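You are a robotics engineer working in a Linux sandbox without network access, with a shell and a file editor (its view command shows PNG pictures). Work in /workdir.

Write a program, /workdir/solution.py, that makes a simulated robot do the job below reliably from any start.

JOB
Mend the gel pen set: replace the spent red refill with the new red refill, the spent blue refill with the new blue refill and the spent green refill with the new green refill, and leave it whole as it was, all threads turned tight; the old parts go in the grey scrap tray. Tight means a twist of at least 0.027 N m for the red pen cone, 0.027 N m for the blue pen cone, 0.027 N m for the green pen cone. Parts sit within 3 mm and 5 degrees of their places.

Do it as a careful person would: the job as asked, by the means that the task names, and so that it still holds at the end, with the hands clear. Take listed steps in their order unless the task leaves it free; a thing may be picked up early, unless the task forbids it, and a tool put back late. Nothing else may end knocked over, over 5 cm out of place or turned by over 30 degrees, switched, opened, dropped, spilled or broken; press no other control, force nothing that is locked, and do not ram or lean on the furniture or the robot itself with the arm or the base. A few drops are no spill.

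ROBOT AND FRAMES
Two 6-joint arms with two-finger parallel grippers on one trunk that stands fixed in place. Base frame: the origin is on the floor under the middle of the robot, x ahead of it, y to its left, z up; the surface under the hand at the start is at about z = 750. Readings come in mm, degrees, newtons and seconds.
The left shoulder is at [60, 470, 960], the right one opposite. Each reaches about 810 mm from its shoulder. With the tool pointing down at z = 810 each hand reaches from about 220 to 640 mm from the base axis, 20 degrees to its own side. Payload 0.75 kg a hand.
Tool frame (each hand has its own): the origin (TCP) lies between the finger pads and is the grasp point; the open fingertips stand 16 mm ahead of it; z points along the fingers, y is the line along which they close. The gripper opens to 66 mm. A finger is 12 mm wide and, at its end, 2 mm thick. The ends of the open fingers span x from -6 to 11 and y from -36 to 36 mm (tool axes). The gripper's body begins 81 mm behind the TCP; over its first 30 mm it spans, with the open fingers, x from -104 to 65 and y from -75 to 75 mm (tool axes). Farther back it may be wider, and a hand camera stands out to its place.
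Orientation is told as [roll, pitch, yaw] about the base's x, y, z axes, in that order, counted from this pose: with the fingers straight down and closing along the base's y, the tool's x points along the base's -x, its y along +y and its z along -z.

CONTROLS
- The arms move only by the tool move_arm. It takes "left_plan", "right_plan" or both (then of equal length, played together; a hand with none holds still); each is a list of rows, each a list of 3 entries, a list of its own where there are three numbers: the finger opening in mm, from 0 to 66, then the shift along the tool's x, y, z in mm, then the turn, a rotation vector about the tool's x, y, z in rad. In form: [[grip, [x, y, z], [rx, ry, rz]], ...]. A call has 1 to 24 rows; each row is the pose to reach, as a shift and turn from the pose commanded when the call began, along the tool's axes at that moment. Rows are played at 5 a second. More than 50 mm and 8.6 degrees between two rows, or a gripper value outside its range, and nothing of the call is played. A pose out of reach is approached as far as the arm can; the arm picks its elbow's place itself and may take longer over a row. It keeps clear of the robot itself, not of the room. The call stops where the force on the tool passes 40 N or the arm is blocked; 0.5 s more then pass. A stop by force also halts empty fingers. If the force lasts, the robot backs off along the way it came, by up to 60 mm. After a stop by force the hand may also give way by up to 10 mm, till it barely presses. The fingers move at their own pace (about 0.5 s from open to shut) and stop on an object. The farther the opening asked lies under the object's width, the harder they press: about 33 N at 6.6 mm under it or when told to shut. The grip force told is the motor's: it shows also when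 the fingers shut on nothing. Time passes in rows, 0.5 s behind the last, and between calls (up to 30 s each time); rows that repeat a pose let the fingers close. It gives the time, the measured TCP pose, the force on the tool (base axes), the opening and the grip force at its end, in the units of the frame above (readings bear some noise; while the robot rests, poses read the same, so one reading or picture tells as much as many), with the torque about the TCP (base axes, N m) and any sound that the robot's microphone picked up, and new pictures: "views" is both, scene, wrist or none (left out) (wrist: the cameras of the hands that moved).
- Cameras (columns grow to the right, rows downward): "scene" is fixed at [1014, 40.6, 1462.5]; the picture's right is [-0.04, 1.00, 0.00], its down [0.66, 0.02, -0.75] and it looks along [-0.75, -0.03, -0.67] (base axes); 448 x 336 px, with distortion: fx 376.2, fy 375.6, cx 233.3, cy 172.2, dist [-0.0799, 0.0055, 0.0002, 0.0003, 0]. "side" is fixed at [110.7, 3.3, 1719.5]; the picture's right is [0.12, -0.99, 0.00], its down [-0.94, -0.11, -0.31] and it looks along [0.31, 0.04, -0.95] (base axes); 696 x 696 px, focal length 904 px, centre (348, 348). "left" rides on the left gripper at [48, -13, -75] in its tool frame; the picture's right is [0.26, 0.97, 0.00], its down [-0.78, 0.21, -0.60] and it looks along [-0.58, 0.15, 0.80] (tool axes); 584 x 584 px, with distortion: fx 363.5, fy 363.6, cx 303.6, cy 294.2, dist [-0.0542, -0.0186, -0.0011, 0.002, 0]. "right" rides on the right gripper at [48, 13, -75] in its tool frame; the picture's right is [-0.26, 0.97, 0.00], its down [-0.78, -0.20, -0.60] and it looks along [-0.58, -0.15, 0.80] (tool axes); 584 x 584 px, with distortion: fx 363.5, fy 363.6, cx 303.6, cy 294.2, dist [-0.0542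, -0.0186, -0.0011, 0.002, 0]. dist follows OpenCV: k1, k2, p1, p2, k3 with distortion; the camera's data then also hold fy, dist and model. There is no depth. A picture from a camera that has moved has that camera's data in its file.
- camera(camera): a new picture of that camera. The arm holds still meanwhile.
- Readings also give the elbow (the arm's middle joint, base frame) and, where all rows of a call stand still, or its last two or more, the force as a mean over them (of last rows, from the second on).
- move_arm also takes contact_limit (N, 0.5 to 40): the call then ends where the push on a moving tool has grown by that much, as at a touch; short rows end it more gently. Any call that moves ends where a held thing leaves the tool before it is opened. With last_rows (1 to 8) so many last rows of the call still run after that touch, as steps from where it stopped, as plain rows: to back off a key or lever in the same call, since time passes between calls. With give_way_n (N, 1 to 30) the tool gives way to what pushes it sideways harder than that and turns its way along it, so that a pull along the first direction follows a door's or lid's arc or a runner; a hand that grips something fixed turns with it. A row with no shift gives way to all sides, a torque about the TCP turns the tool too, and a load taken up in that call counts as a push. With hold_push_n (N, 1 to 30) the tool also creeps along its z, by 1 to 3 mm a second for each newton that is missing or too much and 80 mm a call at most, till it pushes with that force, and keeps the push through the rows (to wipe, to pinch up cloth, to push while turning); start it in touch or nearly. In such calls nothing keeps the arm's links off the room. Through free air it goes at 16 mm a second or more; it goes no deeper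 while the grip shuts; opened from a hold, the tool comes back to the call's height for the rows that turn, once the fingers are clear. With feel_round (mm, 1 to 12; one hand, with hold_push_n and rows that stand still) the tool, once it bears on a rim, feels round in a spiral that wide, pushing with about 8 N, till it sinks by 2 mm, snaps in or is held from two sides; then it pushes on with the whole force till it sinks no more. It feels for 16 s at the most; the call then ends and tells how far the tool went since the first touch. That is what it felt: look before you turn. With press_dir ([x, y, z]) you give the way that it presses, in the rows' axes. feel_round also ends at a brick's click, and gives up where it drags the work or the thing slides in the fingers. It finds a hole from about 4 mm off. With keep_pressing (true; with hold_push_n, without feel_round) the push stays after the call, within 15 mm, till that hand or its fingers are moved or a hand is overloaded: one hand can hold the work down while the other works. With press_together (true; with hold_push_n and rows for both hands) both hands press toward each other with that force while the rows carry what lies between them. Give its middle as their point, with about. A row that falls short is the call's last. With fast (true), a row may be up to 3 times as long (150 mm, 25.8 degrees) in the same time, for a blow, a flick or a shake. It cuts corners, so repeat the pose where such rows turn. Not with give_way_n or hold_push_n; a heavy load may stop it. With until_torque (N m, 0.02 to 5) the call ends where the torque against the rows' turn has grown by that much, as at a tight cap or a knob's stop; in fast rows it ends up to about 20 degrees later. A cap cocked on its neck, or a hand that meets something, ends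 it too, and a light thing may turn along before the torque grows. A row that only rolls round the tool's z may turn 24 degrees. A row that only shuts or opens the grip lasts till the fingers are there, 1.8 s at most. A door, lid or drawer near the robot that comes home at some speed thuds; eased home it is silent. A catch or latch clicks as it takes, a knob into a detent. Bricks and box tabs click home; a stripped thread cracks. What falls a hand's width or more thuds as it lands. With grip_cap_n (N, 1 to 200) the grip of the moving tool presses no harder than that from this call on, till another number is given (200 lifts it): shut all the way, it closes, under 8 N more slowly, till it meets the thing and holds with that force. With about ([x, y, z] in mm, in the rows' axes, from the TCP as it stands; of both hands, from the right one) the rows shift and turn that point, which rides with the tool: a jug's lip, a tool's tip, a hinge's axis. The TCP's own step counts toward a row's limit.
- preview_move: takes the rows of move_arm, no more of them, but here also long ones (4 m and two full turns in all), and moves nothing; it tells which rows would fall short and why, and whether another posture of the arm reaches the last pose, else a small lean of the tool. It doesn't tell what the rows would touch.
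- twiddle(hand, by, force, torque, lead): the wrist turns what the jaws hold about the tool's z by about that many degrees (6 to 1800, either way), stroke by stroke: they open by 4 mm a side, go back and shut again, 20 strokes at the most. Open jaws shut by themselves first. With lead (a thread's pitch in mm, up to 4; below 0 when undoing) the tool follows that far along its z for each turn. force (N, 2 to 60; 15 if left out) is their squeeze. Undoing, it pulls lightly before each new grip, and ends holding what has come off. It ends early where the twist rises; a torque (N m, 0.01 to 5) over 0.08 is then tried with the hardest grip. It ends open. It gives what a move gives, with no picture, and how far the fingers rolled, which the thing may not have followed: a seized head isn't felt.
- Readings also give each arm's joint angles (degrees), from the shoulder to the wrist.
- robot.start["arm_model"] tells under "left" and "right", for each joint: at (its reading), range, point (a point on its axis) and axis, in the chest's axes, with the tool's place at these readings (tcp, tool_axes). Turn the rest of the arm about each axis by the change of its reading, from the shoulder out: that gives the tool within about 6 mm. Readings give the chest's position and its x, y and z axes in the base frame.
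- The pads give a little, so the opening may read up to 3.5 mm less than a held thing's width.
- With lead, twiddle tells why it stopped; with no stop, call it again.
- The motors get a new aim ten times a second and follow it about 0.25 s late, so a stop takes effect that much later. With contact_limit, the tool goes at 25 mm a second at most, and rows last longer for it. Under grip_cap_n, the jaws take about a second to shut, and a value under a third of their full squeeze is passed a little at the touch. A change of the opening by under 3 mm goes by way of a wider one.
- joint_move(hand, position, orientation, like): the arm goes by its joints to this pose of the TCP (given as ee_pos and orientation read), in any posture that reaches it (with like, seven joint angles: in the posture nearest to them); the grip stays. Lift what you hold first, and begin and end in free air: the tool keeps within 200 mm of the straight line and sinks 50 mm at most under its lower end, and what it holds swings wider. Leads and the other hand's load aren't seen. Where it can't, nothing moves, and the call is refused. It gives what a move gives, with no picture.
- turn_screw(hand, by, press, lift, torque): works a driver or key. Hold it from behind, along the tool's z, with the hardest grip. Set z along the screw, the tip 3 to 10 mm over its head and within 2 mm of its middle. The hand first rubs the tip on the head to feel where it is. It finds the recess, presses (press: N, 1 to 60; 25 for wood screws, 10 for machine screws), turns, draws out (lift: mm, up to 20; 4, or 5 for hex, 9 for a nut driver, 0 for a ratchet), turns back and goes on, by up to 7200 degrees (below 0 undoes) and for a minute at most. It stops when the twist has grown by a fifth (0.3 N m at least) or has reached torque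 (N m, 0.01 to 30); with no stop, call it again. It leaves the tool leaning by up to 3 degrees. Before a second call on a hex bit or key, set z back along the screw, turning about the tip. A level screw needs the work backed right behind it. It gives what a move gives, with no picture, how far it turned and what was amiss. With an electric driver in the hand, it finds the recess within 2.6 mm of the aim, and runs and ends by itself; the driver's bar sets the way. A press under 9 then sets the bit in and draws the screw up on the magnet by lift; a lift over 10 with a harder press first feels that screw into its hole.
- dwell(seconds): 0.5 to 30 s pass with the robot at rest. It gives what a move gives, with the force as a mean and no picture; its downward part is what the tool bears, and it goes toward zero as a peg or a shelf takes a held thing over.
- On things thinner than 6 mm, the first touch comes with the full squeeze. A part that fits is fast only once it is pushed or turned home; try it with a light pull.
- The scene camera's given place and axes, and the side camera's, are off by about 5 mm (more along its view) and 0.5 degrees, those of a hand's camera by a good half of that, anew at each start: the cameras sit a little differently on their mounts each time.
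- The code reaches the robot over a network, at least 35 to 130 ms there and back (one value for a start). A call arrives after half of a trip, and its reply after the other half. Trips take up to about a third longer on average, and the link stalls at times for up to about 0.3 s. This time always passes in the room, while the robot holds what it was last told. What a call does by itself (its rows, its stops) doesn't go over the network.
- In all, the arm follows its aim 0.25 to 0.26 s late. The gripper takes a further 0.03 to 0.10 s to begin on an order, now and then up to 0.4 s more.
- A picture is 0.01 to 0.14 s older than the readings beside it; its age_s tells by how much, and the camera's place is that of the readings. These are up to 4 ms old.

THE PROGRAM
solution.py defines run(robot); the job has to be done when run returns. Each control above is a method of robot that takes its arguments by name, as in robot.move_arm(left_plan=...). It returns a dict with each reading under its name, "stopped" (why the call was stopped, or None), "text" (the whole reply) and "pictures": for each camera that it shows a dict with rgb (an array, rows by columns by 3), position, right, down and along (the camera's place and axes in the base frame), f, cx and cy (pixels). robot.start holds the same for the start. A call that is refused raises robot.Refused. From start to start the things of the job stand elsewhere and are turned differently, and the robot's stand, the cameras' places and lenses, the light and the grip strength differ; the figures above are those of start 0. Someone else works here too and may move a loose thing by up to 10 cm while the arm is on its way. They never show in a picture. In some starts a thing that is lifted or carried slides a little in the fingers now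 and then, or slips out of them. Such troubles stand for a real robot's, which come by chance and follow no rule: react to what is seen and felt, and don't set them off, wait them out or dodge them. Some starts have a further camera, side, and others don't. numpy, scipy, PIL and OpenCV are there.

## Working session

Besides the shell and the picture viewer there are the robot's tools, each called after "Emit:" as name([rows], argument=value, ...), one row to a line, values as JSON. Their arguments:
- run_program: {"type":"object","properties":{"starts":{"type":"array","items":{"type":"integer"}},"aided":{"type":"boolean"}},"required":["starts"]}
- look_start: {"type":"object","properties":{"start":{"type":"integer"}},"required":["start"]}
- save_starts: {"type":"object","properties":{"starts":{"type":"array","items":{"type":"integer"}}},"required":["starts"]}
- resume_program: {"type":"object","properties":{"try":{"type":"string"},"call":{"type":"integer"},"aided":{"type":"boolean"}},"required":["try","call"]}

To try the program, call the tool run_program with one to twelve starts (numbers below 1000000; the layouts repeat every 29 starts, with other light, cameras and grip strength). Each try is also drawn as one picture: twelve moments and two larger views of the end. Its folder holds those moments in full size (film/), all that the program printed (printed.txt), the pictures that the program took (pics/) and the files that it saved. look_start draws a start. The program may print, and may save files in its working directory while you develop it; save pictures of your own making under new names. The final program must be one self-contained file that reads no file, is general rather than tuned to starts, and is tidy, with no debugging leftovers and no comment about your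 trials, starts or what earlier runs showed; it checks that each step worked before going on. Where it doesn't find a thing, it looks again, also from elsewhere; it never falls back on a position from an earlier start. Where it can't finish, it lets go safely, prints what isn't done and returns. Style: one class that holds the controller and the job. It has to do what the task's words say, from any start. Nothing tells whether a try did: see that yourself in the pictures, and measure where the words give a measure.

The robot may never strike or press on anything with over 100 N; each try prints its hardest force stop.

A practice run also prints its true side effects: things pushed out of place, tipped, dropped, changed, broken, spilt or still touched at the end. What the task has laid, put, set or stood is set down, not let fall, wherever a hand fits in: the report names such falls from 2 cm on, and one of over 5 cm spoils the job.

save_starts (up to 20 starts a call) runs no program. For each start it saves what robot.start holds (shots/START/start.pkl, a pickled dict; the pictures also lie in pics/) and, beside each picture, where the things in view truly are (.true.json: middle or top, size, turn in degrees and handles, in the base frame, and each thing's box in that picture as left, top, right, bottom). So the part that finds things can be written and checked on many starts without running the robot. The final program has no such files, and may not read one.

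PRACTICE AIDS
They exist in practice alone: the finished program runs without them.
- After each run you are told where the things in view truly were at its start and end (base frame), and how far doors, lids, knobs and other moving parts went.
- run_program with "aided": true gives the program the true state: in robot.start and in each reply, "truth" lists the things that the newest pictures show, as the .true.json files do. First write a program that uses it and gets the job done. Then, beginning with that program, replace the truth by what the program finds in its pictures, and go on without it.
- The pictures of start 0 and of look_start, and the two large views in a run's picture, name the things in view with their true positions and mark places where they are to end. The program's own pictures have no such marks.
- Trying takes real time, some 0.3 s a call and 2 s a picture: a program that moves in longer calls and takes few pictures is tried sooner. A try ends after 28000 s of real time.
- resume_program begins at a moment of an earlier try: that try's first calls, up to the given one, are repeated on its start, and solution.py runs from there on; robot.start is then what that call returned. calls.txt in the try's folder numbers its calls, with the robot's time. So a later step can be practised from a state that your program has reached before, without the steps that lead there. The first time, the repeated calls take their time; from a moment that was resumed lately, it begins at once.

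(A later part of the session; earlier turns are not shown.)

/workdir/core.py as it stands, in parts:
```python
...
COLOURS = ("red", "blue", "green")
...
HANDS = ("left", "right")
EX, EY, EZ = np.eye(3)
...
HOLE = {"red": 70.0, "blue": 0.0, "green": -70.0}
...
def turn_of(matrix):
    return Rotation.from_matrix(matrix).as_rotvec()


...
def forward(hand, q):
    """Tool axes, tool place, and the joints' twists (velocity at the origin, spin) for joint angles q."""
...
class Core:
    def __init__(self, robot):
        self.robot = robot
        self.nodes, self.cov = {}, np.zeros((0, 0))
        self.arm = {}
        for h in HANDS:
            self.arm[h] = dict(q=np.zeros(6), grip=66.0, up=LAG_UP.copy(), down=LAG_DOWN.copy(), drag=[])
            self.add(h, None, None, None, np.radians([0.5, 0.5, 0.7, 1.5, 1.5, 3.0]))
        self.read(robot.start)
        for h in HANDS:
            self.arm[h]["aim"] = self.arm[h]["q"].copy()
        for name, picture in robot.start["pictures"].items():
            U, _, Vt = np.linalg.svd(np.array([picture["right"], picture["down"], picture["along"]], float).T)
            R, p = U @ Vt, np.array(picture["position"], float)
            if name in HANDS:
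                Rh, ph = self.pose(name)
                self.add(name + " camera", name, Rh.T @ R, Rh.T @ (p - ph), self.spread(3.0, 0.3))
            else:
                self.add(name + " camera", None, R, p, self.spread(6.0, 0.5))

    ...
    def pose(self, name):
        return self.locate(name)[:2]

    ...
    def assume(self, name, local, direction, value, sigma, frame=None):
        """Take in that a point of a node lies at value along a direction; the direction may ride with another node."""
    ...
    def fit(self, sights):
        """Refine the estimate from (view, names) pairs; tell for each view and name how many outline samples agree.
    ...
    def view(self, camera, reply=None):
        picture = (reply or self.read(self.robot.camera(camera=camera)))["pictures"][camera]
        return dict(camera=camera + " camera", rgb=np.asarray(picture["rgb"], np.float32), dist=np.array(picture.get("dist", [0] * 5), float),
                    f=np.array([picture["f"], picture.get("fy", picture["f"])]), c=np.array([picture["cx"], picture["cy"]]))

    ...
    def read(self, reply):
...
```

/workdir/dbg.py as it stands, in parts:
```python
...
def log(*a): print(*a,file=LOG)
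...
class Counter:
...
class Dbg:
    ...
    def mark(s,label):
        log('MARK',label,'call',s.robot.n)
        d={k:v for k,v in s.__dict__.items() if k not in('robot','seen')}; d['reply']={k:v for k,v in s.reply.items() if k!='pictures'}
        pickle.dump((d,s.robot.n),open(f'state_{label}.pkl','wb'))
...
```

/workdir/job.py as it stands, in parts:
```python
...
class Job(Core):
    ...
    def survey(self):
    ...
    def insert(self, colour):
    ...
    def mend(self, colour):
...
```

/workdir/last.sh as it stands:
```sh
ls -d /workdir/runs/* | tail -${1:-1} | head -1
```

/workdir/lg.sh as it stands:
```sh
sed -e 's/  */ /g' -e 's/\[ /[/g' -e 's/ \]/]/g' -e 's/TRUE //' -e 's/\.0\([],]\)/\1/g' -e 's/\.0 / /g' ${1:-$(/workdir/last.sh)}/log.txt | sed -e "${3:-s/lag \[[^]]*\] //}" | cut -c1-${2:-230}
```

Emit:
run_program(starts=[1,2,7,15,20,23], aided=true)

```text
start 1: the program ran to its end; ended at 13 s after 7 calls; force stops 0; side effects: none; picture: runs/028_start1/film.png
truly, at the start (base frame, mm): red pen barrel middle [460.0, 0.0, 827.0], turned -90.0 degrees; new red refill middle [400.0, 100.0, 823.0], turned -90.0 degrees; blue pen barrel middle [460.0, -70.0, 827.0], turned -90.0 degrees; new blue refill middle [400.0, 200.0, 823.0], turned -90.0 degrees; green pen barrel middle [460.0, -140.0, 827.0], turned -90.0 degrees; new green refill middle [400.0, 150.0, 823.0], turned -90.0 degrees; red pen cone middle [460.0, 0.0, 890.0], turned -90.0 degrees; red pen cap middle [460.0, -1.0, 897.0], turned -90.0 degrees; blue pen cone middle [460.0, -70.0, 890.0], turned -90.0 degrees; blue pen cap middle [460.0, -72.0, 897.0], turned -90.0 degrees; green pen cone middle [460.0, -140.0, 890.0], turned -90.0 degrees; green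 pen cap middle [460.0, -141.0, 897.0], turned -90.0 degrees; spent red refill middle [460.0, 0.0, 839.0], turned -90.0 degrees; spent green refill middle [460.0, -140.0, 839.0], turned -90.0 degrees; grey scrap tray top [390.0, -305.0, 763.0], turned -90.0 degrees; gel pen work board middle [400.0, -70.0, 774.0], turned -90.0 degrees
truly, at the end (base frame, mm): red pen barrel middle [460.0, 0.0, 827.0], turned -90.0 degrees; new red refill middle [400.0, 100.0, 823.0], turned -90.0 degrees; blue pen barrel middle [460.0, -70.0, 827.0], turned -90.0 degrees; new blue refill middle [400.0, 200.0, 823.0], turned -90.0 degrees; green pen barrel middle [460.0, -140.0, 827.0], turned -90.0 degrees; new green refill middle [400.0, 150.0, 823.0], turned -90.0 degrees; red pen cone middle [460.0, 0.0, 890.0], turned -90.0 degrees; red pen cap middle [460.0, -1.0, 897.0], turned -90.0 degrees; blue pen cone middle [460.0, -70.0, 890.0], turned -90.0 degrees; blue pen cap middle [460.0, -72.0, 897.0], turned -90.0 degrees; green pen cone middle [460.0, -140.0, 890.0], turned -90.0 degrees; green pen cap middle [460.0, -141.0, 897.0], turned -90.0 degrees; spent red refill middle [460.0, 0.0, 839.0], turned -90.0 degrees; spent blue refill middle [460.0, -70.0, 839.0], turned -90.0 degrees; spent green refill middle [460.0, -140.0, 839.0], turned -90.0 degrees; grey scrap tray top [390.0, -305.0, 763.0], turned -90.0 degrees

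start 2: the program ran to its end; ended at 13 s after 7 calls; force stops 0; side effects: none; picture: runs/028_start2/film.png
truly, at the start (base frame, mm): red pen barrel middle [460.0, 150.0, 827.0], turned -90.0 degrees; new red refill middle [400.0, 250.0, 823.0], turned -90.0 degrees; blue pen barrel middle [460.0, 80.0, 827.0], turned -90.0 degrees; new blue refill middle [400.0, 350.0, 823.0], turned -90.0 degrees; green pen barrel middle [460.0, 10.0, 827.0], turned -90.0 degrees; new green refill middle [400.0, 300.0, 823.0], turned -90.0 degrees; red pen cone middle [460.0, 150.0, 890.0], turned -90.0 degrees; red pen cap middle [460.0, 149.0, 897.0], turned -90.0 degrees; blue pen cone middle [460.0, 80.0, 890.0], turned -90.0 degrees; blue pen cap middle [460.0, 79.0, 897.0], turned -90.0 degrees; green pen cone middle [460.0, 10.0, 890.0], turned -90.0 degrees; green pen cap middle [460.0, 9.0, 897.0], turned -90.0 degrees; spent red refill middle [460.0, 150.0, 839.0], turned -90.0 degrees; spent blue refill middle [460.0, 80.0, 839.0], turned -90.0 degrees; spent green refill middle [460.0, 10.0, 839.0], turned -90.0 degrees; grey scrap tray top [390.0, -155.0, 763.0], turned -90.0 degrees
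truly, at the end (base frame, mm): red pen barrel middle [460.0, 150.0, 827.0], turned -90.0 degrees; new red refill middle [400.0, 250.0, 823.0], turned -90.0 degrees; blue pen barrel middle [460.0, 80.0, 827.0], turned -90.0 degrees; new blue refill middle [400.0, 350.0, 823.0], turned -90.0 degrees; green pen barrel middle [460.0, 10.0, 827.0], turned -90.0 degrees; new green refill middle [400.0, 300.0, 823.0], turned -90.0 degrees; red pen cone middle [460.0, 150.0, 890.0], turned -90.0 degrees; red pen cap middle [460.0, 149.0, 897.0], turned -90.0 degrees; blue pen cap middle [460.0, 79.0, 897.0], turned -90.0 degrees; green pen cone middle [460.0, 10.0, 890.0], turned -90.0 degrees; green pen cap middle [460.0, 9.0, 897.0], turned -90.0 degrees; spent red refill middle [460.0, 150.0, 839.0], turned -90.0 degrees; spent blue refill middle [460.0, 80.0, 839.0], turned -90.0 degrees; spent green refill middle [460.0, 10.0, 839.0], turned -90.0 degrees; grey scrap tray top [390.0, -155.0, 763.0], turned -90.0 degrees; grey scrap tray middle [390.0, -155.0, 770.0], turned -90.0 degrees

start 7: the program ran to its end; ended at 13 s after 7 calls; force stops 0; side effects: none; picture: runs/028_start7/film.png
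truly, at the start (base frame, mm): red pen barrel middle [460.0, 100.0, 827.0], turned -90.0 degrees; new red refill middle [400.0, 200.0, 823.0], turned -90.0 degrees; blue pen barrel middle [460.0, 30.0, 827.0], turned -90.0 degrees; new blue refill middle [400.0, 300.0, 823.0], turned -90.0 degrees; green pen barrel middle [460.0, -40.0, 827.0], turned -90.0 degrees; new green refill middle [400.0, 250.0, 823.0], turned -90.0 degrees; red pen cone middle [460.0, 100.0, 890.0], turned -90.0 degrees; red pen cap middle [460.0, 99.0, 897.0], turned -90.0 degrees; blue pen cap middle [460.0, 28.0, 897.0], turned -90.0 degrees; green pen cone middle [460.0, -40.0, 890.0], turned -90.0 degrees; green pen cap middle [460.0, -41.0, 897.0], turned -90.0 degrees; spent red refill middle [460.0, 100.0, 839.0], turned -90.0 degrees; spent green refill middle [460.0, -40.0, 839.0], turned -90.0 degrees; grey scrap tray top [390.0, -205.0, 763.0], turned -90.0 degrees; gel pen work board middle [400.0, 30.0, 774.0], turned -90.0 degrees; pen stand middle [460.0, 30.0, 781.0], turned -90.0 degrees
truly, at the end (base frame, mm): red pen barrel middle [460.0, 100.0, 827.0], turned -90.0 degrees; new red refill middle [400.0, 200.0, 823.0], turned -90.0 degrees; blue pen barrel middle [460.0, 30.0, 827.0], turned -90.0 degrees; new blue refill middle [400.0, 300.0, 823.0], turned -90.0 degrees; green pen barrel middle [460.0, -40.0, 827.0], turned -90.0 degrees; new green refill middle [400.0, 250.0, 823.0], turned -90.0 degrees; red pen cone middle [460.0, 100.0, 890.0], turned -90.0 degrees; red pen cap middle [460.0, 99.0, 897.0], turned -90.0 degrees; blue pen cone middle [460.0, 30.0, 890.0], turned -90.0 degrees; blue pen cap middle [460.0, 28.0, 897.0], turned -90.0 degrees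; green pen cone middle [460.0, -40.0, 890.0], turned -90.0 degrees; green pen cap middle [460.0, -41.0, 897.0], turned -90.0 degrees; spent red refill middle [460.0, 100.0, 839.0], turned -90.0 degrees; spent blue refill middle [460.0, 30.0, 839.0], turned -90.0 degrees; spent green refill middle [460.0, -40.0, 839.0], turned -90.0 degrees; grey scrap tray top [390.0, -205.0, 763.0], turned -90.0 degrees

start 15: the program ran to its end; ended at 11 s after 7 calls; force stops 0; side effects: none; picture: runs/028_start15/film.png
truly, at the start (base frame, mm): red pen barrel middle [460.0, 0.0, 827.0], turned -90.0 degrees; new red refill middle [400.0, 100.0, 823.0], turned -90.0 degrees; blue pen barrel middle [460.0, -70.0, 827.0], turned -90.0 degrees; new blue refill middle [400.0, 200.0, 823.0], turned -90.0 degrees; green pen barrel middle [460.0, -140.0, 827.0], turned -90.0 degrees; new green refill middle [400.0, 150.0, 823.0], turned -90.0 degrees; red pen cone middle [460.0, 0.0, 890.0], turned -90.0 degrees; red pen cap middle [460.0, -1.0, 897.0], turned -90.0 degrees; blue pen cone middle [460.0, -70.0, 890.0], turned -90.0 degrees; blue pen cap middle [460.0, -71.0, 897.0], turned -90.0 degrees; green pen cone middle [460.0, -140.0, 890.0], turned -90.0 degrees; green pen cap middle [460.0, -141.0, 897.0], turned -90.0 degrees; spent blue refill middle [460.0, -70.0, 839.0], turned -90.0 degrees; spent green refill middle [460.0, -140.0, 839.0], turned -90.0 degrees; grey scrap tray top [348.0, -63.0, 763.0], turned 173.0 degrees; grey scrap tray middle [348.0, -63.0, 770.0], turned 173.0 degrees
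truly, at the end (base frame, mm): red pen barrel middle [460.0, 0.0, 827.0], turned -90.0 degrees; new red refill middle [400.0, 100.0, 823.0], turned -90.0 degrees; blue pen barrel middle [460.0, -70.0, 827.0], turned -90.0 degrees; new blue refill middle [400.0, 200.0, 823.0], turned -90.0 degrees; green pen barrel middle [460.0, -140.0, 827.0], turned -90.0 degrees; new green refill middle [400.0, 150.0, 823.0], turned -90.0 degrees; red pen cone middle [460.0, 0.0, 890.0], turned -90.0 degrees; red pen cap middle [460.0, -1.0, 897.0], turned -90.0 degrees; blue pen cone middle [460.0, -70.0, 890.0], turned -90.0 degrees; blue pen cap middle [460.0, -71.0, 897.0], turned -90.0 degrees; green pen cone middle [460.0, -140.0, 890.0], turned -90.0 degrees; green pen cap middle [460.0, -141.0, 897.0], turned -90.0 degrees; spent red refill middle [460.0, 0.0, 839.0], turned -90.0 degrees; spent blue refill middle [460.0, -70.0, 839.0], turned -90.0 degrees; spent green refill middle [460.0, -140.0, 839.0], turned -90.0 degrees; grey scrap tray top [348.0, -63.0, 763.0], turned 173.0 degrees

start 20: the program ran to its end; ended at 12 s after 7 calls; force stops 0; side effects: none; picture: runs/028_start20/film.png
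truly, at the start (base frame, mm): red pen barrel middle [460.0, 100.0, 827.0], turned -90.0 degrees; new red refill middle [400.0, 200.0, 823.0], turned -90.0 degrees; blue pen barrel middle [460.0, 30.0, 827.0], turned -90.0 degrees; new blue refill middle [400.0, 300.0, 823.0], turned -90.0 degrees; green pen barrel middle [460.0, -40.0, 827.0], turned -90.0 degrees; new green refill middle [400.0, 250.0, 823.0], turned -90.0 degrees; red pen cone middle [460.0, 100.0, 890.0], turned -90.0 degrees; red pen cap middle [460.0, 99.0, 897.0], turned -90.0 degrees; blue pen cone middle [460.0, 30.0, 890.0], turned -90.0 degrees; blue pen cap middle [460.0, 28.0, 897.0], turned -90.0 degrees; green pen cone middle [460.0, -40.0, 890.0], turned -90.0 degrees; green pen cap middle [460.0, -41.0, 897.0], turned -90.0 degrees; spent red refill middle [460.0, 100.0, 839.0], turned -90.0 degrees; spent blue refill middle [460.0, 30.0, 839.0], turned -90.0 degrees; spent green refill middle [460.0, -40.0, 839.0], turned -90.0 degrees; grey scrap tray top [390.0, -205.0, 763.0], turned -90.0 degrees
truly, at the end (base frame, mm): red pen barrel middle [460.0, 100.0, 827.0], turned -90.0 degrees; new red refill middle [400.0, 200.0, 823.0], turned -90.0 degrees; blue pen barrel middle [460.0, 30.0, 827.0], turned -90.0 degrees; new blue refill middle [400.0, 300.0, 823.0], turned -90.0 degrees; green pen barrel middle [460.0, -40.0, 827.0], turned -90.0 degrees; new green refill middle [400.0, 250.0, 823.0], turned -90.0 degrees; red pen cone middle [460.0, 100.0, 890.0], turned -90.0 degrees; red pen cap middle [460.0, 99.0, 897.0], turned -90.0 degrees; blue pen cone middle [460.0, 30.0, 890.0], turned -90.0 degrees; blue pen cap middle [460.0, 28.0, 897.0], turned -90.0 degrees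; green pen cone middle [460.0, -40.0, 890.0], turned -90.0 degrees; green pen cap middle [460.0, -41.0, 897.0], turned -90.0 degrees; spent red refill middle [460.0, 100.0, 839.0], turned -90.0 degrees; spent blue refill middle [460.0, 30.0, 839.0], turned -90.0 degrees; spent green refill middle [460.0, -40.0, 839.0], turned -90.0 degrees; grey scrap tray top [390.0, -205.0, 763.0], turned -90.0 degrees

start 23: the program ran to its end; ended at 13 s after 7 calls; force stops 0; side effects: none; picture: runs/028_start23/film.png
truly, at the start (base frame, mm): red pen barrel middle [460.0, 100.0, 827.0], turned -90.0 degrees; new red refill middle [400.0, 200.0, 823.0], turned -90.0 degrees; blue pen barrel middle [460.0, 30.0, 827.0], turned -90.0 degrees; new blue refill middle [400.0, 300.0, 823.0], turned -90.0 degrees; green pen barrel middle [460.0, -40.0, 827.0], turned -90.0 degrees; new green refill middle [400.0, 250.0, 823.0], turned -90.0 degrees; red pen cone middle [460.0, 100.0, 890.0], turned -90.0 degrees; red pen cap middle [460.0, 99.0, 897.0], turned -90.0 degrees; blue pen cap middle [460.0, 28.0, 897.0], turned -90.0 degrees; green pen cone middle [460.0, -40.0, 890.0], turned -90.0 degrees; green pen cap middle [460.0, -41.0, 897.0], turned -90.0 degrees; spent green refill middle [460.0, -40.0, 839.0], turned -90.0 degrees; grey scrap tray top [390.0, -205.0, 763.0], turned -90.0 degrees; grey scrap tray middle [390.0, -205.0, 770.0], turned -90.0 degrees; gel pen work board middle [400.0, 30.0, 774.0], turned -90.0 degrees; pen stand middle [460.0, 30.0, 781.0], turned -90.0 degrees
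truly, at the end (base frame, mm): red pen barrel middle [460.0, 100.0, 827.0], turned -90.0 degrees; new red refill middle [400.0, 200.0, 823.0], turned -90.0 degrees; blue pen barrel middle [460.0, 30.0, 827.0], turned -90.0 degrees; new blue refill middle [400.0, 300.0, 823.0], turned -90.0 degrees; green pen barrel middle [460.0, -40.0, 827.0], turned -90.0 degrees; new green refill middle [400.0, 250.0, 823.0], turned -90.0 degrees; red pen cone middle [460.0, 100.0, 890.0], turned -90.0 degrees; red pen cap middle [460.0, 99.0, 897.0], turned -90.0 degrees; blue pen cap middle [460.0, 28.0, 897.0], turned -90.0 degrees; green pen cone middle [460.0, -40.0, 890.0], turned -90.0 degrees; green pen cap middle [460.0, -41.0, 897.0], turned -90.0 degrees; spent red refill middle [460.0, 100.0, 839.0], turned -90.0 degrees; spent blue refill middle [460.0, 30.0, 839.0], turned -90.0 degrees; spent green refill middle [460.0, -40.0, 839.0], turned -90.0 degrees; grey scrap tray top [390.0, -205.0, 763.0], turned -90.0 degrees; grey scrap tray middle [390.0, -205.0, 770.0], turned -90.0 degrees
```

```bash
cd /workdir && for r in $(ls -d runs/* | tail -6); do echo $r; ./lg.sh $r 150 | grep -v "^[0-9 ]* \(swing\|move\)" | sed 's/ y -90 t 0//'; done
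```

```text
runs/028_start1
== survey
 seek_stand scene camera 0.44 [470. -66.] 0
 seek_stand left camera 0.37 [450. -56.] 0
 fit001 L:stan 76/84 L:rbarr 27/34 L:bbarr 29/34 L:gbarr 30/34 L:rcap 20/24 L:gcap 0/4
 blue barrel [460, -70, 827] est mid [468.9 -64.7 827.5] tilt [0.1 -0.]
 fit002 L:rrefi 50/54
 red refill [400, 100, 823] est mid [409.8 105.7 823.] tilt [0.1 -0.1]
 fit003 L:brefi 49/54
 blue refill [400, 200, 823] est mid [411.6 206.8 823.] tilt [0.1 -0.1]
 fit004 L:grefi 51/54
 green refill [400, 150, 823] est mid [411.5 157. 823.] tilt [0.1 -0.1]
 seek_stand right camera 0.40 [438. -76.] 0
 fit005 R:stan 76/84 R:rbarr 29/34 R:bbarr 28/34 R:gbarr 29/34 R:rcap 4/4 R:bcap 23/24 R:gcap 21/24
 blue barrel [460, -70, 827] est mid [473. -64.3 827.5] tilt [0.1 -0.2]
 seek_tray scene camera 0.26 [396. -300.] 0
 seek_tray right camera 0.22 [412. -294.] -3
MARK 01_survey call 7
 tray [390, -305, 763] y -90 t None est mid [412. -294. 763.] tilt [0. 0.]
tray [412. -294. 763.] work [330. 70. 759.]
runs/028_start15
== survey
 seek_stand scene camera 0.44 [462. -76.] 0
 seek_stand left camera 0.36 [442. -56.] 0
 fit001 L:stan 74/84 L:rbarr 28/34 L:bbarr 29/34 L:gbarr 30/34 L:rcap 20/24
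 blue barrel [460, -70, 827] est mid [463.8 -67.9 827.5] tilt [0.1 0.]
 fit002 L:rrefi 51/54
 red refill [400, 100, 823] est mid [404.2 101.9 823.] tilt [0.1 -0.1]
 fit003 L:brefi 50/52
 blue refill [400, 200, 823] est mid [406. 201.8 823.] tilt [0.2 -0.1]
 fit004 L:grefi 51/54
 green refill [400, 150, 823] est mid [406.2 152.5 823.] tilt [0.1 -0.1]
 seek_stand right camera 0.40 [456. -76.] 0
 fit005 R:stan 74/84 R:rbarr 22/22 R:bbarr 29/34 R:gbarr 28/34 R:bcap 23/24 R:gcap 10/24
 blue barrel [460, -70, 827] est mid [464.2 -68.2 827.5] tilt [0.1 -0.]
 seek_tray scene camera 0.26 [352. -64.] 84
 seek_tray right camera 0.30 [356. -60.] 84
MARK 01_survey call 7
 tray [348, -63, 763] y 173 t None est mid [356. -60. 763.] tilt [0. 0.]
tray [356. -60. 763.] work [330. 70. 759.]
runs/028_start2
== survey
 seek_stand scene camera 0.45 [456. 94.] 0
 seek_stand left camera 0.40 [460. 72.] -8
 fit001 L:stan 76/84 L:rbarr 31/34 L:bbarr 14/14 L:gbarr 30/34 L:rcap 21/24
 blue barrel [460, 80, 827] est mid [455.4 77.7 827.5] tilt [0. -0.]
 fit002 L:rrefi 49/54
 red refill [400, 250, 823] est mid [393.5 247.5 823.] tilt [0. -0.1]
 fit003 L:brefi 51/54
 blue refill [400, 350, 823] est mid [393.5 348.7 823.] tilt [0. -0.1]
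 fit004 L:grefi 51/54
 green refill [400, 300, 823] est mid [394.5 298.9 823.] tilt [0. -0.1]
 seek_stand right camera 0.38 [454. 80.] -2
 fit005 R:stan 78/84 R:rbarr 19/19 R:bbarr 28/34 R:gbarr 28/34 R:bcap 21/24 R:gcap 21/24
 blue barrel [460, 80, 827] est mid [457.2 79.5 827.5] tilt [0. -0.]
 seek_tray scene camera 0.15 [390. -144.] 12
 seek_tray right camera 0.23 [396. -152.] -3
MARK 01_survey call 7
 tray [390, -155, 763] y -90 t None est mid [396. -152. 763.] tilt [0. 0.]
tray [396. -152. 763.] work [330. 70. 759.]
runs/028_start20
== survey
 seek_stand scene camera 0.42 [450. 28.] 0
 seek_stand left camera 0.40 [436. 42.] 2
 fit001 L:stan 76/84 L:rbarr 30/34 L:bbarr 29/34 L:gbarr 30/34 L:rcap 21/24
 blue barrel [460, 30, 827] est mid [463.9 34.5 827.5] tilt [0.1 0.]
 fit002 L:rrefi 48/54
 red refill [400, 200, 823] est mid [408. 205.7 823.] tilt [0.1 -0.2]
 fit003 L:brefi 51/54
 blue refill [400, 300, 823] est mid [413.1 306.5 823.] tilt [0.2 -0.2]
 fit004 L:grefi 51/54
 green refill [400, 250, 823] est mid [412.7 257.5 823.] tilt [0. -0.2]
 seek_stand right camera 0.38 [450. 26.] -2
 fit005 R:stan 76/84 R:rbarr 18/18 R:bbarr 28/34 R:gbarr 28/34 R:bcap 21/24 R:gcap 20/24
 blue barrel [460, 30, 827] est mid [466.2 34.7 827.5] tilt [0.1 -0.1]
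 seek_tray scene camera 0.27 [378. -208.] 0
 seek_tray right camera 0.30 [398. -200.] 0
MARK 01_survey call 7
 tray [390, -205, 763] y -90 t None est mid [398. -200. 763.] tilt [0. 0.]
tray [398. -200. 763.] work [330. 70. 759.]
runs/028_start23
== survey
 seek_stand scene camera 0.41 [454. 20.] 0
 seek_stand left camera 0.38 [436. 28.] 4
 fit001 L:stan 74/84 L:rbarr 29/34 L:bbarr 29/34 L:gbarr 31/34 L:rcap 22/24
 blue barrel [460, 30, 827] est mid [457.6 31.2 827.5] tilt [0.1 0.1]
 fit002 L:rrefi 49/54
 red refill [400, 200, 823] est mid [403.6 203.5 823.] tilt [0. -0.1]
 fit003 L:brefi 51/54
 blue refill [400, 300, 823] est mid [409. 304.4 823.] tilt [0. -0.1]
 fit004 L:grefi 49/54
 green refill [400, 250, 823] est mid [407.2 254.9 823.] tilt [0. -0.1]
 seek_stand right camera 0.39 [456. 38.] 2
 fit005 R:stan 78/84 R:rbarr 16/16 R:bbarr 30/34 R:gbarr 28/34 R:bcap 22/24 R:gcap 20/24
 blue barrel [460, 30, 827] est mid [459.4 32.5 827.5] tilt [0. -0.1]
 seek_tray scene camera 0.29 [384. -214.] 0
 seek_tray right camera 0.20 [400. -200.] -3
MARK 01_survey call 7
 tray [390, -205, 763] y -90 t None est mid [400. -200. 763.] tilt [0. 0.]
 tray [390, -205, 770] est mid [400. -200. 763.] tilt [0. 0.]
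tray [400. -200. 763.] work [330. 70. 759.]
runs/028_start7
== survey
 seek_stand scene camera 0.43 [450. 16.] 0
 seek_stand left camera 0.39 [460. 32.] 0
 fit001 L:stan 72/84 L:rbarr 27/34 L:bbarr 21/24 L:gbarr 16/16 L:rcap 21/24 L:bcap 9/9
 blue barrel [460, 30, 827] est mid [455. 23.3 827.5] tilt [0.1 0.]
 fit002 L:rrefi 51/54
 red refill [400, 200, 823] est mid [395.8 193.8 823.] tilt [0. 0.]
 fit003 L:brefi 51/54
 blue refill [400, 300, 823] est mid [396.4 292.9 823.] tilt [0. 0.1]
 fit004 L:grefi 51/54
 green refill [400, 250, 823] est mid [397.3 244.1 823.] tilt [-0.1 0.]
 seek_stand right camera 0.39 [450. 24.] 4
 fit005 R:stan 73/84 R:rbarr 28/34 R:bbarr 28/34 R:gbarr 29/34 R:bcap 22/24 R:gcap 20/24
 blue barrel [460, 30, 827] est mid [457. 24.9 827.5] tilt [0.1 0.]
 seek_tray scene camera 0.23 [378. -226.] 0
 seek_tray right camera 0.28 [392. -210.] 0
MARK 01_survey call 7
 tray [390, -205, 763] y -90 t None est mid [392. -210. 763.] tilt [0. 0.]
tray [392. -210. 763.] work [330. 70. 759.]
```

```bash
cd /workdir && cat > t.py <<'E'
import pickle,glob,sys
from job import *
np.set_printoptions(precision=1,suppress=True,linewidth=220)
def load(f):
    d,sights,truth=pickle.load(open(f,'rb')); s=Job.__new__(Job); s.__dict__.update(d)
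    return s,[({**v,'rgb':v['rgb'].astype(np.float32)},n) for v,n in sights],truth
for r in sorted(glob.glob('runs/028*')):
    for f,h in (('001','left'),('005','right')):
        s,sights,truth=load(f'{r}/fit{f}.pkl'); s.fit(sights)
        y=[t['centre'][1] for t in truth if t['name']=='blue pen barrel'][0]
        for _ in range(2):
            for c in ('red','green'):
                s.assume('stand',HOLE[c]*EY,EX,460,.05); s.assume('stand',HOLE[c]*EY,EY,y+HOLE[c],.05)
        s.fit(sights)
        R,p=s.pose(h); R0,p0,_=forward(h,s.arm[h]['q'])
        print(r[-8:],h[0],'dp',p-p0,'tool',R0.T@(p-p0),'rot',np.degrees(turn_of(R0.T@R)),'dq',np.degrees(s.nodes[h]['dq']),'q',np.degrees(s.arm[h]['q']).round())
for r in ('019_start1','019_start2','021_start1'):
  for f in sorted(glob.glob(f'runs/{r}/state*')):
    s=Job.__new__(Job); s.__dict__.update(pickle.load(open(f,'rb'))[0])
    if any(k in f for k in('work','uncapped','back','fetched')):
      for h in HANDS:
        R,p=s.pose(h); R0,p0,_=forward(h,s.arm[h]['q'])
        print(f[5:-4].replace('state_',''),h[0],'dp',p-p0,'tool',R0.T@(p-p0),'rot',np.degrees(turn_of(R0.T@R)),'dq',np.degrees(s.nodes[h]['dq']),'q',np.degrees(s.arm[h]['q']).round())
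E
python t.py | sed -e 's/  */ /g' -e 's/\[ /[/g'
```

```text
8_start1 l dp [1.7 -3.9 1.5] tool [-2.7 -3.6 -0.6] rot [-0. -1.9 1.3] dq [-0.6 0.1 -0. 1.7 -1. 0.4] q [-62. 22. 66. 16. 80. -53.]
8_start1 r dp [4.2 2.7 5.6] tool [-6.2 1.9 -3.7] rot [0.9 -3. 2.3] dq [1. 0.1 -0.5 -3.2 -0.5 4.1] q [57. 11. 83. -15. 74. 50.]
_start15 l dp [2.2 -4.6 3.2] tool [-3.9 -4.2 -2.1] rot [0.5 -1.9 -0.2] dq [-0.5 0. -0.2 1.3 -1.2 -0.8] q [-63. 24. 63. 16. 82. -54.]
_start15 r dp [-0.5 0.6 1.8] tool [-0.2 0.6 -1.8] rot [-0. -0.2 -1.4] dq [0.2 -0.1 -0.2 -0.1 0.2 -1.3] q [57. 9. 85. -15. 73. 50.]
8_start2 l dp [-6.1 0.5 -1.6] tool [6.3 -0.6 -0.5] rot [1. 2.4 -5.3] dq [0.7 -0.2 0. -2.8 1. -3.7] q [-51. -6. 102. 13. 69. -44.]
8_start2 r dp [2.1 -1.8 -0.7] tool [-1.4 -2.1 1.2] rot [0.4 0. -1.5] dq [-0.2 0.1 0. -0.1 0.2 -1.7] q [67. 42. 32. -16. 95. 53.]
_start20 l dp [7.1 -2. 5.1] tool [-8.7 -0.7 -2.3] rot [-1.1 -3.2 1.7] dq [-0.8 0.2 -0.5 3.5 -0.7 -0.1] q [-58. 4. 91. 15. 72. -51.]
_start20 r dp [3.3 -1.1 0.9] tool [-3.2 -1.7 0.2] rot [0.5 -0.8 -1.7] dq [-0. 0.1 -0.1 -1. -0.1 -1.7] q [64. 29. 55. -16. 85. 54.]
_start23 l dp [11.9 4.5 3.3] tool [-11.4 6.5 0.6] rot [-2.8 -3.2 4.2] dq [-0.3 0.5 -0.4 4.6 0.1 2.5] q [-58. 5. 90. 15. 72. -51.]
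_start23 r dp [2.6 -4.4 -2.5] tool [-0.8 -4.7 3. ] rot [0.5 1.1 2.2] dq [-0.7 0.1 0.1 0.7 0.6 1.5] q [64. 28. 57. -16. 84. 54.]
8_start7 l dp [-0.6 0.7 -0.2] tool [0.7 0.6 -0. ] rot [0.3 0.5 0.9] dq [0.3 -0.1 0.1 -0.7 0. 1.3] q [-59. 6. 89. 15. 72. -52.]
8_start7 r dp [0.8 4. 2.1] tool [-2.1 3.7 -1.5] rot [-1.4 -0.1 3.7] dq [-0.2 -0.1 -0.3 0.8 -1. 3.4] q [64. 26. 61. -16. 83. 54.]
019_start1/uncapped l dp [1.5 -4.8 -2.1] tool [4.9 -1.2 2.1] rot [1.9 -0.3 2. ] dq [-1.4 0.3 0. 1.8 -1.4 -0.2] q [-46. -1. 115. -2. 66. -139.]
019_start1/uncapped r dp [-22. 18.5 2.1] tool [-3.1 28.2 -4.9] rot [-4.8 -0.7 2.2] dq [1.7 0.2 -0.6 -3.8 -0.8 4.4] q [70. 46. 102. -143. 55. 158.]
019_start1/work l dp [2.8 -4. -1.3] tool [4.1 -2.6 1.3] rot [1.7 -0.3 1.3] dq [-1. 0.3 -0.2 1.5 -1.1 -0. ] q [-44. -4. 105. -1. 79. -137.]
019_start1/work r dp [-23.5 19.1 1.5] tool [-2. 29.6 -5.9] rot [-5.1 -0.8 1.4] dq [1.8 0.3 -0.5 -4.1 -0.5 4. ] q [71. 46. 102. -142. 54. 158.]
019_start2/uncapped l dp [-5.6 0.9 -1.5] tool [-0.5 5.7 1.3] rot [-2.8 1.1 -5.7] dq [1.1 -0. 0.3 -3.1 0.8 -3.4] q [-49. 0. 114. 4. 66. -137.]
019_start2/uncapped r dp [1.2 -1.5 0.6] tool [-0.6 -1.8 -0.3] rot [0.1 -0.2 -1.5] dq [-0.2 -0.1 0.2 -0.2 0.3 -1.3] q [72. 46. 102. -146. 53. 164.]
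019_start2/work l dp [-4.5 -0.2 0.6] tool [0.4 4.5 -0.9] rot [-2.2 1.4 -5.1] dq [0.9 -0.2 0.1 -2.6 0.7 -3.6] q [-46. -3. 105. 3. 77. -134.]
019_start2/work r dp [1.7 -1.1 1.2] tool [-1.3 -2. 0.2] rot [0.2 -0.3 -1. ] dq [-0.2 -0.1 0.1 -0.2 0.3 -0.9] q [72. 46. 101. -145. 52. 162.]
021_start1/back l dp [-2.9 -5.2 0.5] tool [-2.7 -5.3 0.9] rot [-1.7 -0.8 1.8] dq [-1.5 -0.5 0.8 2.5 -2. -1.1] q [-41. 17. 92. -12. 48. 22.]
021_start1/back r dp [-17.3 24.2 2.6] tool [-3.2 28.7 -7.5] rot [-5. 0. 2.1] dq [1.7 -0.3 -0.4 -3.2 -2. 3.8] q [58. 48. 97. -134. 56. 152.]
021_start1/fetched l dp [-0.9 -5. 2.4] tool [-3.5 -4.2 -1.5] rot [-2.1 -2. 0.9] dq [-1.4 -0.8 1. 2.5 -2.2 -1.2] q [-46. 20. 73. -2. 74. 1.]
021_start1/fetched r dp [-23.4 18.9 1.8] tool [-2. 29.4 -6.1] rot [-5. -0.7 1.8] dq [1.8 0.2 -0.5 -3.9 -0.6 4.2] q [71. 46. 102. -142. 55. 159.]
021_start1/work2 l dp [3.1 -0.5 -2.6] tool [-2. 2.5 2.5] rot [-3. -0.5 0.7] dq [-1.5 -0.5 1. 2.5 -2.2 -1. ] q [-34. -13. 108. -2. 85. 26.]
021_start1/work2 r dp [-23.4 18.7 1.4] tool [-1.6 29.4 -6.1] rot [-5. -0.6 1.8] dq [1.8 0.2 -0.4 -3.9 -0.7 4.2] q [70. 46. 102. -142. 55. 159.]
```

```bash
cd /workdir && python - <<'E'
s=open('core.py').read()
s=s.replace('np.radians([0.5, 0.5, 0.7, 1.5, 1.5, 3.0]))','np.radians([1.2, 0.5, 0.6, 3.0, 1.2, 3.0]))')
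s=s.replace('''            self.arm[h]["aim"] = self.arm[h]["q"].copy()
        for name, picture''','''            self.arm[h]["aim"] = self.arm[h]["q"].copy()
            for axis, value in zip(np.eye(3), self.pose(h)[1]):
                self.assume(h, 0 * EZ, axis, value, 4.0)
        for name, picture''')
open('core.py','w').write(s)
E
cat > solution.py <<'E'
import sys; sys.path.insert(0,'/workdir')
from dbg import *
from job import *
import traceback
@marked
class X(Dbg,Job): pass
def run(robot):
    s=X(Counter(robot)); s.standing=None
    try:
        s.survey()
        for c in COLOURS:
            s.focus=[f'{c} pen barrel',f'{c} pen cap',f'{c} pen cone',f'new {c} refill',f'spent {c} refill']
            s.mend(c)
    except Exception:
        log(traceback.format_exc()); s.mark('failed')
        for c in HANDS+('scene',): s.view(c)
E
```

```text
(no output)
```

Emit:
run_program(starts=[1,2,7,15,20,23], aided=true)

```text
start 1: the program ran to its end; ended at 27 s after 21 calls; force stops 0; side effects: none; picture: runs/029_start1/film.png
truly, at the start (base frame, mm): red pen barrel middle [460.0, 0.0, 827.0], turned -90.0 degrees; new red refill middle [400.0, 100.0, 823.0], turned -90.0 degrees; blue pen barrel middle [460.0, -70.0, 827.0], turned -90.0 degrees; new blue refill middle [400.0, 200.0, 823.0], turned -90.0 degrees; green pen barrel middle [460.0, -140.0, 827.0], turned -90.0 degrees; new green refill middle [400.0, 150.0, 823.0], turned -90.0 degrees; red pen cone middle [460.0, 0.0, 890.0], turned -90.0 degrees; red pen cap middle [460.0, -1.0, 897.0], turned -90.0 degrees; blue pen cone middle [460.0, -70.0, 890.0], turned -90.0 degrees; blue pen cap middle [460.0, -72.0, 897.0], turned -90.0 degrees; green pen cone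 middle [460.0, -140.0, 890.0], turned -90.0 degrees; green pen cap middle [460.0, -141.0, 897.0], turned -90.0 degrees; spent red refill middle [460.0, 0.0, 839.0], turned -90.0 degrees; spent green refill middle [460.0, -140.0, 839.0], turned -90.0 degrees; grey scrap tray top [390.0, -305.0, 763.0], turned -90.0 degrees; gel pen work board middle [400.0, -70.0, 774.0], turned -90.0 degrees
truly, at the end (base frame, mm): red pen barrel middle [460.0, 0.0, 827.0], turned -89.0 degrees; new red refill middle [400.0, 100.0, 823.0], turned -90.0 degrees; blue pen barrel middle [460.0, -70.0, 827.0], turned -90.0 degrees; new blue refill middle [400.0, 200.0, 823.0], turned -90.0 degrees; green pen barrel middle [460.0, -140.0, 827.0], turned -90.0 degrees; new green refill middle [400.0, 150.0, 823.0], turned -90.0 degrees; red pen cone middle [460.0, 0.0, 890.0], turned -89.0 degrees; red pen cap middle [460.0, -1.0, 897.0], turned -89.0 degrees; blue pen cone middle [460.0, -70.0, 890.0], turned -90.0 degrees; blue pen cap middle [460.0, -72.0, 897.0], turned -90.0 degrees; green pen cone middle [460.0, -140.0, 890.0], turned -90.0 degrees; green pen cap middle [460.0, -142.0, 897.0], turned -90.0 degrees; spent red refill middle [460.0, 0.0, 839.0], turned -89.0 degrees; spent blue refill middle [460.0, -70.0, 839.0], turned -90.0 degrees; spent green refill middle [460.0, -140.0, 839.0], turned -90.0 degrees; grey scrap tray top [390.0, -305.0, 763.0], turned -90.0 degrees

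start 2: the program ran to its end; ended at 145 s after 132 calls; force stops 0; side effects: gel red spent is still touched; picture: runs/029_start2/film.png
truly, at the start (base frame, mm): red pen barrel middle [460.0, 150.0, 827.0], turned -90.0 degrees; new red refill middle [400.0, 250.0, 823.0], turned -90.0 degrees; blue pen barrel middle [460.0, 80.0, 827.0], turned -90.0 degrees; new blue refill middle [400.0, 350.0, 823.0], turned -90.0 degrees; green pen barrel middle [460.0, 10.0, 827.0], turned -90.0 degrees; new green refill middle [400.0, 300.0, 823.0], turned -90.0 degrees; red pen cone middle [460.0, 150.0, 890.0], turned -90.0 degrees; red pen cap middle [460.0, 149.0, 897.0], turned -90.0 degrees; blue pen cone middle [460.0, 80.0, 890.0], turned -90.0 degrees; blue pen cap middle [460.0, 79.0, 897.0], turned -90.0 degrees; green pen cone middle [460.0, 10.0, 890.0], turned -90.0 degrees; green pen cap middle [460.0, 9.0, 897.0], turned -90.0 degrees; spent red refill middle [460.0, 150.0, 839.0], turned -90.0 degrees; spent blue refill middle [460.0, 80.0, 839.0], turned -90.0 degrees; spent green refill middle [460.0, 10.0, 839.0], turned -90.0 degrees; grey scrap tray top [390.0, -155.0, 763.0], turned -90.0 degrees
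truly, at the end (base frame, mm): red pen barrel middle [460.0, 150.0, 827.0], turned -83.0 degrees; new red refill middle [400.0, 250.0, 823.0], turned -90.0 degrees; blue pen barrel middle [460.0, 80.0, 827.0], turned -90.0 degrees; new blue refill middle [400.0, 350.0, 823.0], turned -90.0 degrees; green pen barrel middle [460.0, 10.0, 827.0], turned -90.0 degrees; new green refill middle [400.0, 300.0, 823.0], turned -90.0 degrees; red pen cone middle [288.0, 173.0, 768.0], turned 82.0 degrees; red pen cap middle [288.0, 223.0, 777.0], turned -80.0 degrees; blue pen cone middle [460.0, 80.0, 890.0], turned -90.0 degrees; blue pen cap middle [460.0, 79.0, 897.0], turned -90.0 degrees; green pen cone middle [460.0, 10.0, 890.0], turned -90.0 degrees; green pen cap middle [460.0, 9.0, 897.0], turned -90.0 degrees; spent red refill middle [462.0, 149.0, 975.0], turned -82.0 degrees; spent blue refill middle [460.0, 80.0, 839.0], turned -90.0 degrees; spent green refill middle [460.0, 10.0, 839.0], turned -90.0 degrees; grey scrap tray top [390.0, -155.0, 763.0], turned -90.0 degrees

start 7: the program ran to its end; ended at 139 s after 128 calls; force stops 0; side effects: gel red spent is still touched; picture: runs/029_start7/film.png
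truly, at the start (base frame, mm): red pen barrel middle [460.0, 100.0, 827.0], turned -90.0 degrees; new red refill middle [400.0, 200.0, 823.0], turned -90.0 degrees; blue pen barrel middle [460.0, 30.0, 827.0], turned -90.0 degrees; new blue refill middle [400.0, 300.0, 823.0], turned -90.0 degrees; green pen barrel middle [460.0, -40.0, 827.0], turned -90.0 degrees; new green refill middle [400.0, 250.0, 823.0], turned -90.0 degrees; red pen cone middle [460.0, 100.0, 890.0], turned -90.0 degrees; red pen cap middle [460.0, 99.0, 897.0], turned -90.0 degrees; blue pen cap middle [460.0, 28.0, 897.0], turned -90.0 degrees; green pen cone middle [460.0, -40.0, 890.0], turned -90.0 degrees; green pen cap middle [460.0, -41.0, 897.0], turned -90.0 degrees; spent red refill middle [460.0, 100.0, 839.0], turned -90.0 degrees; spent green refill middle [460.0, -40.0, 839.0], turned -90.0 degrees; grey scrap tray top [390.0, -205.0, 763.0], turned -90.0 degrees; gel pen work board middle [400.0, 30.0, 774.0], turned -90.0 degrees; pen stand middle [460.0, 30.0, 781.0], turned -90.0 degrees
truly, at the end (base frame, mm): red pen barrel middle [461.0, 99.0, 828.0], turned -81.0 degrees; new red refill middle [400.0, 200.0, 823.0], turned -90.0 degrees; blue pen barrel middle [460.0, 30.0, 827.0], turned -90.0 degrees; new blue refill middle [400.0, 300.0, 823.0], turned -90.0 degrees; green pen barrel middle [460.0, -40.0, 827.0], turned -90.0 degrees; new green refill middle [400.0, 250.0, 823.0], turned -90.0 degrees; red pen cone middle [285.0, 177.0, 768.0], turned 107.0 degrees; red pen cap middle [283.0, 225.0, 777.0], turned -99.0 degrees; blue pen cone middle [460.0, 30.0, 890.0], turned -90.0 degrees; blue pen cap middle [460.0, 28.0, 897.0], turned -90.0 degrees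; green pen cone middle [460.0, -40.0, 890.0], turned -90.0 degrees; green pen cap middle [460.0, -42.0, 897.0], turned -90.0 degrees; spent red refill middle [463.0, 97.0, 975.0], turned -81.0 degrees; spent blue refill middle [460.0, 30.0, 839.0], turned -90.0 degrees; spent green refill middle [460.0, -40.0, 839.0], turned -90.0 degrees; grey scrap tray top [390.0, -205.0, 763.0], turned -90.0 degrees

start 15: the program ran to its end; ended at 27 s after 22 calls; force stops 0; side effects: gel red is still touched; picture: runs/029_start15/film.png
truly, at the start (base frame, mm): red pen barrel middle [460.0, 0.0, 827.0], turned -90.0 degrees; new red refill middle [400.0, 100.0, 823.0], turned -90.0 degrees; blue pen barrel middle [460.0, -70.0, 827.0], turned -90.0 degrees; new blue refill middle [400.0, 200.0, 823.0], turned -90.0 degrees; green pen barrel middle [460.0, -140.0, 827.0], turned -90.0 degrees; new green refill middle [400.0, 150.0, 823.0], turned -90.0 degrees; red pen cone middle [460.0, 0.0, 890.0], turned -90.0 degrees; red pen cap middle [460.0, -1.0, 897.0], turned -90.0 degrees; blue pen cone middle [460.0, -70.0, 890.0], turned -90.0 degrees; blue pen cap middle [460.0, -71.0, 897.0], turned -90.0 degrees; green pen cone middle [460.0, -140.0, 890.0], turned -90.0 degrees; green pen cap middle [460.0, -141.0, 897.0], turned -90.0 degrees; spent blue refill middle [460.0, -70.0, 839.0], turned -90.0 degrees; spent green refill middle [460.0, -140.0, 839.0], turned -90.0 degrees; grey scrap tray top [348.0, -63.0, 763.0], turned 173.0 degrees; grey scrap tray middle [348.0, -63.0, 770.0], turned 173.0 degrees
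truly, at the end (base frame, mm): red pen barrel middle [327.0, 66.0, 833.0], turned -77.0 degrees; new red refill middle [400.0, 100.0, 823.0], turned -90.0 degrees; blue pen barrel middle [460.0, -70.0, 827.0], turned -90.0 degrees; new blue refill middle [400.0, 200.0, 823.0], turned -90.0 degrees; green pen barrel middle [460.0, -140.0, 827.0], turned -90.0 degrees; new green refill middle [400.0, 150.0, 823.0], turned -90.0 degrees; red pen cone middle [326.0, 65.0, 895.0], turned -77.0 degrees; red pen cap middle [326.0, 64.0, 902.0], turned -77.0 degrees; blue pen cone middle [460.0, -70.0, 890.0], turned -90.0 degrees; blue pen cap middle [460.0, -71.0, 897.0], turned -90.0 degrees; green pen cone middle [460.0, -140.0, 890.0], turned -90.0 degrees; green pen cap middle [460.0, -141.0, 897.0], turned -90.0 degrees; spent red refill middle [327.0, 66.0, 844.0], turned -73.0 degrees; spent blue refill middle [460.0, -70.0, 839.0], turned -90.0 degrees; spent green refill middle [460.0, -140.0, 839.0], turned -90.0 degrees; grey scrap tray top [348.0, -63.0, 763.0], turned 174.0 degrees

start 20: the program ran to its end; ended at 132 s after 119 calls; force stops 0; side effects: none; picture: runs/029_start20/film.png
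truly, at the start (base frame, mm): red pen barrel middle [460.0, 100.0, 827.0], turned -90.0 degrees; new red refill middle [400.0, 200.0, 823.0], turned -90.0 degrees; blue pen barrel middle [460.0, 30.0, 827.0], turned -90.0 degrees; new blue refill middle [400.0, 300.0, 823.0], turned -90.0 degrees; green pen barrel middle [460.0, -40.0, 827.0], turned -90.0 degrees; new green refill middle [400.0, 250.0, 823.0], turned -90.0 degrees; red pen cone middle [460.0, 100.0, 890.0], turned -90.0 degrees; red pen cap middle [460.0, 99.0, 897.0], turned -90.0 degrees; blue pen cone middle [460.0, 30.0, 890.0], turned -90.0 degrees; blue pen cap middle [460.0, 28.0, 897.0], turned -90.0 degrees; green pen cone middle [460.0, -40.0, 890.0], turned -90.0 degrees; green pen cap middle [460.0, -41.0, 897.0], turned -90.0 degrees; spent red refill middle [460.0, 100.0, 839.0], turned -90.0 degrees; spent blue refill middle [460.0, 30.0, 839.0], turned -90.0 degrees; spent green refill middle [460.0, -40.0, 839.0], turned -90.0 degrees; grey scrap tray top [390.0, -205.0, 763.0], turned -90.0 degrees
truly, at the end (base frame, mm): red pen barrel middle [460.0, 101.0, 827.0], turned -96.0 degrees; new red refill middle [400.0, 200.0, 823.0], turned -90.0 degrees; blue pen barrel middle [459.0, 31.0, 827.0], turned -90.0 degrees; new blue refill middle [400.0, 300.0, 823.0], turned -90.0 degrees; green pen barrel middle [460.0, -39.0, 827.0], turned -90.0 degrees; new green refill middle [400.0, 250.0, 823.0], turned -90.0 degrees; red pen cone middle [283.0, 171.0, 768.0], turned 82.0 degrees; red pen cap middle [281.0, 220.0, 777.0], turned -83.0 degrees; blue pen cone middle [459.0, 31.0, 890.0], turned -90.0 degrees; blue pen cap middle [460.0, 30.0, 897.0], turned -90.0 degrees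; green pen cone middle [460.0, -39.0, 890.0], turned -90.0 degrees; green pen cap middle [460.0, -40.0, 897.0], turned -90.0 degrees; spent red refill middle [460.0, 101.0, 839.0], turned -97.0 degrees; spent blue refill middle [459.0, 32.0, 839.0], turned -90.0 degrees; spent green refill middle [460.0, -39.0, 839.0], turned -90.0 degrees; grey scrap tray top [390.0, -205.0, 763.0], turned -90.0 degrees

start 23: the program ran to its end; ended at 334 s after 280 calls; force stops 0; side effects: gel red is still touched; picture: runs/029_start23/film.png
truly, at the start (base frame, mm): red pen barrel middle [460.0, 100.0, 827.0], turned -90.0 degrees; new red refill middle [400.0, 200.0, 823.0], turned -90.0 degrees; blue pen barrel middle [460.0, 30.0, 827.0], turned -90.0 degrees; new blue refill middle [400.0, 300.0, 823.0], turned -90.0 degrees; green pen barrel middle [460.0, -40.0, 827.0], turned -90.0 degrees; new green refill middle [400.0, 250.0, 823.0], turned -90.0 degrees; red pen cone middle [460.0, 100.0, 890.0], turned -90.0 degrees; red pen cap middle [460.0, 99.0, 897.0], turned -90.0 degrees; blue pen cap middle [460.0, 28.0, 897.0], turned -90.0 degrees; green pen cone middle [460.0, -40.0, 890.0], turned -90.0 degrees; green pen cap middle [460.0, -41.0, 897.0], turned -90.0 degrees; spent green refill middle [460.0, -40.0, 839.0], turned -90.0 degrees; grey scrap tray top [390.0, -205.0, 763.0], turned -90.0 degrees; grey scrap tray middle [390.0, -205.0, 770.0], turned -90.0 degrees; gel pen work board middle [400.0, 30.0, 774.0], turned -90.0 degrees; pen stand middle [460.0, 30.0, 781.0], turned -90.0 degrees
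truly, at the end (base frame, mm): red pen barrel middle [330.0, 67.0, 820.0], turned -109.0 degrees; new red refill middle [331.0, 67.0, 831.0], turned -145.0 degrees; blue pen barrel middle [460.0, 30.0, 827.0], turned -90.0 degrees; new blue refill middle [400.0, 300.0, 823.0], turned -90.0 degrees; green pen barrel middle [460.0, -40.0, 827.0], turned -90.0 degrees; new green refill middle [400.0, 250.0, 823.0], turned -90.0 degrees; red pen cone middle [334.0, 69.0, 882.0], turned 64.0 degrees; red pen cap middle [289.0, 223.0, 777.0], turned -76.0 degrees; blue pen cone middle [460.0, 30.0, 890.0], turned -90.0 degrees; blue pen cap middle [460.0, 29.0, 897.0], turned -90.0 degrees; green pen cone middle [460.0, -40.0, 890.0], turned -90.0 degrees; green pen cap middle [460.0, -41.0, 897.0], turned -90.0 degrees; spent red refill middle [391.0, -192.0, 766.0], turned -93.0 degrees; spent blue refill middle [460.0, 30.0, 839.0], turned -90.0 degrees; grey scrap tray top [390.0, -205.0, 763.0], turned -90.0 degrees; gel pen work board middle [400.0, 30.0, 774.0], turned -90.0 degrees
truly, parts that move: case lid turns from 0 (shut) to 170 (open) degrees: -0 at the start, -0 to -0 on the way, -0 at the end
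```

```bash
cd /workdir && for r in $(ls -d runs/* | tail -6); do echo $r; grep -E "^MARK|Trouble|Error" $r/log.txt | tail -3 | tr '\n' ' '; echo; done
```

```text
runs/029_start1
    raise Trouble(f"the fingers missed the {name}") core.Trouble: the fingers missed the red barrel MARK failed call 18 
runs/029_start15
    raise Trouble(f"the {name} is not where it was") core.Trouble: the red barrel is not where it was MARK failed call 19 
runs/029_start2
    raise Trouble(f"the {name} is not where it was") core.Trouble: the red spent is not where it was MARK failed call 129 
runs/029_start20
    raise Trouble(f"the fingers missed the {name}") core.Trouble: the fingers missed the red spent MARK failed call 116 
runs/029_start23
    raise Trouble(f"the {cone} does not get tight") core.Trouble: the red cone does not get tight MARK failed call 277 
runs/029_start7
    raise Trouble(f"the {name} is not where it was") core.Trouble: the red spent is not where it was MARK failed call 125 
```

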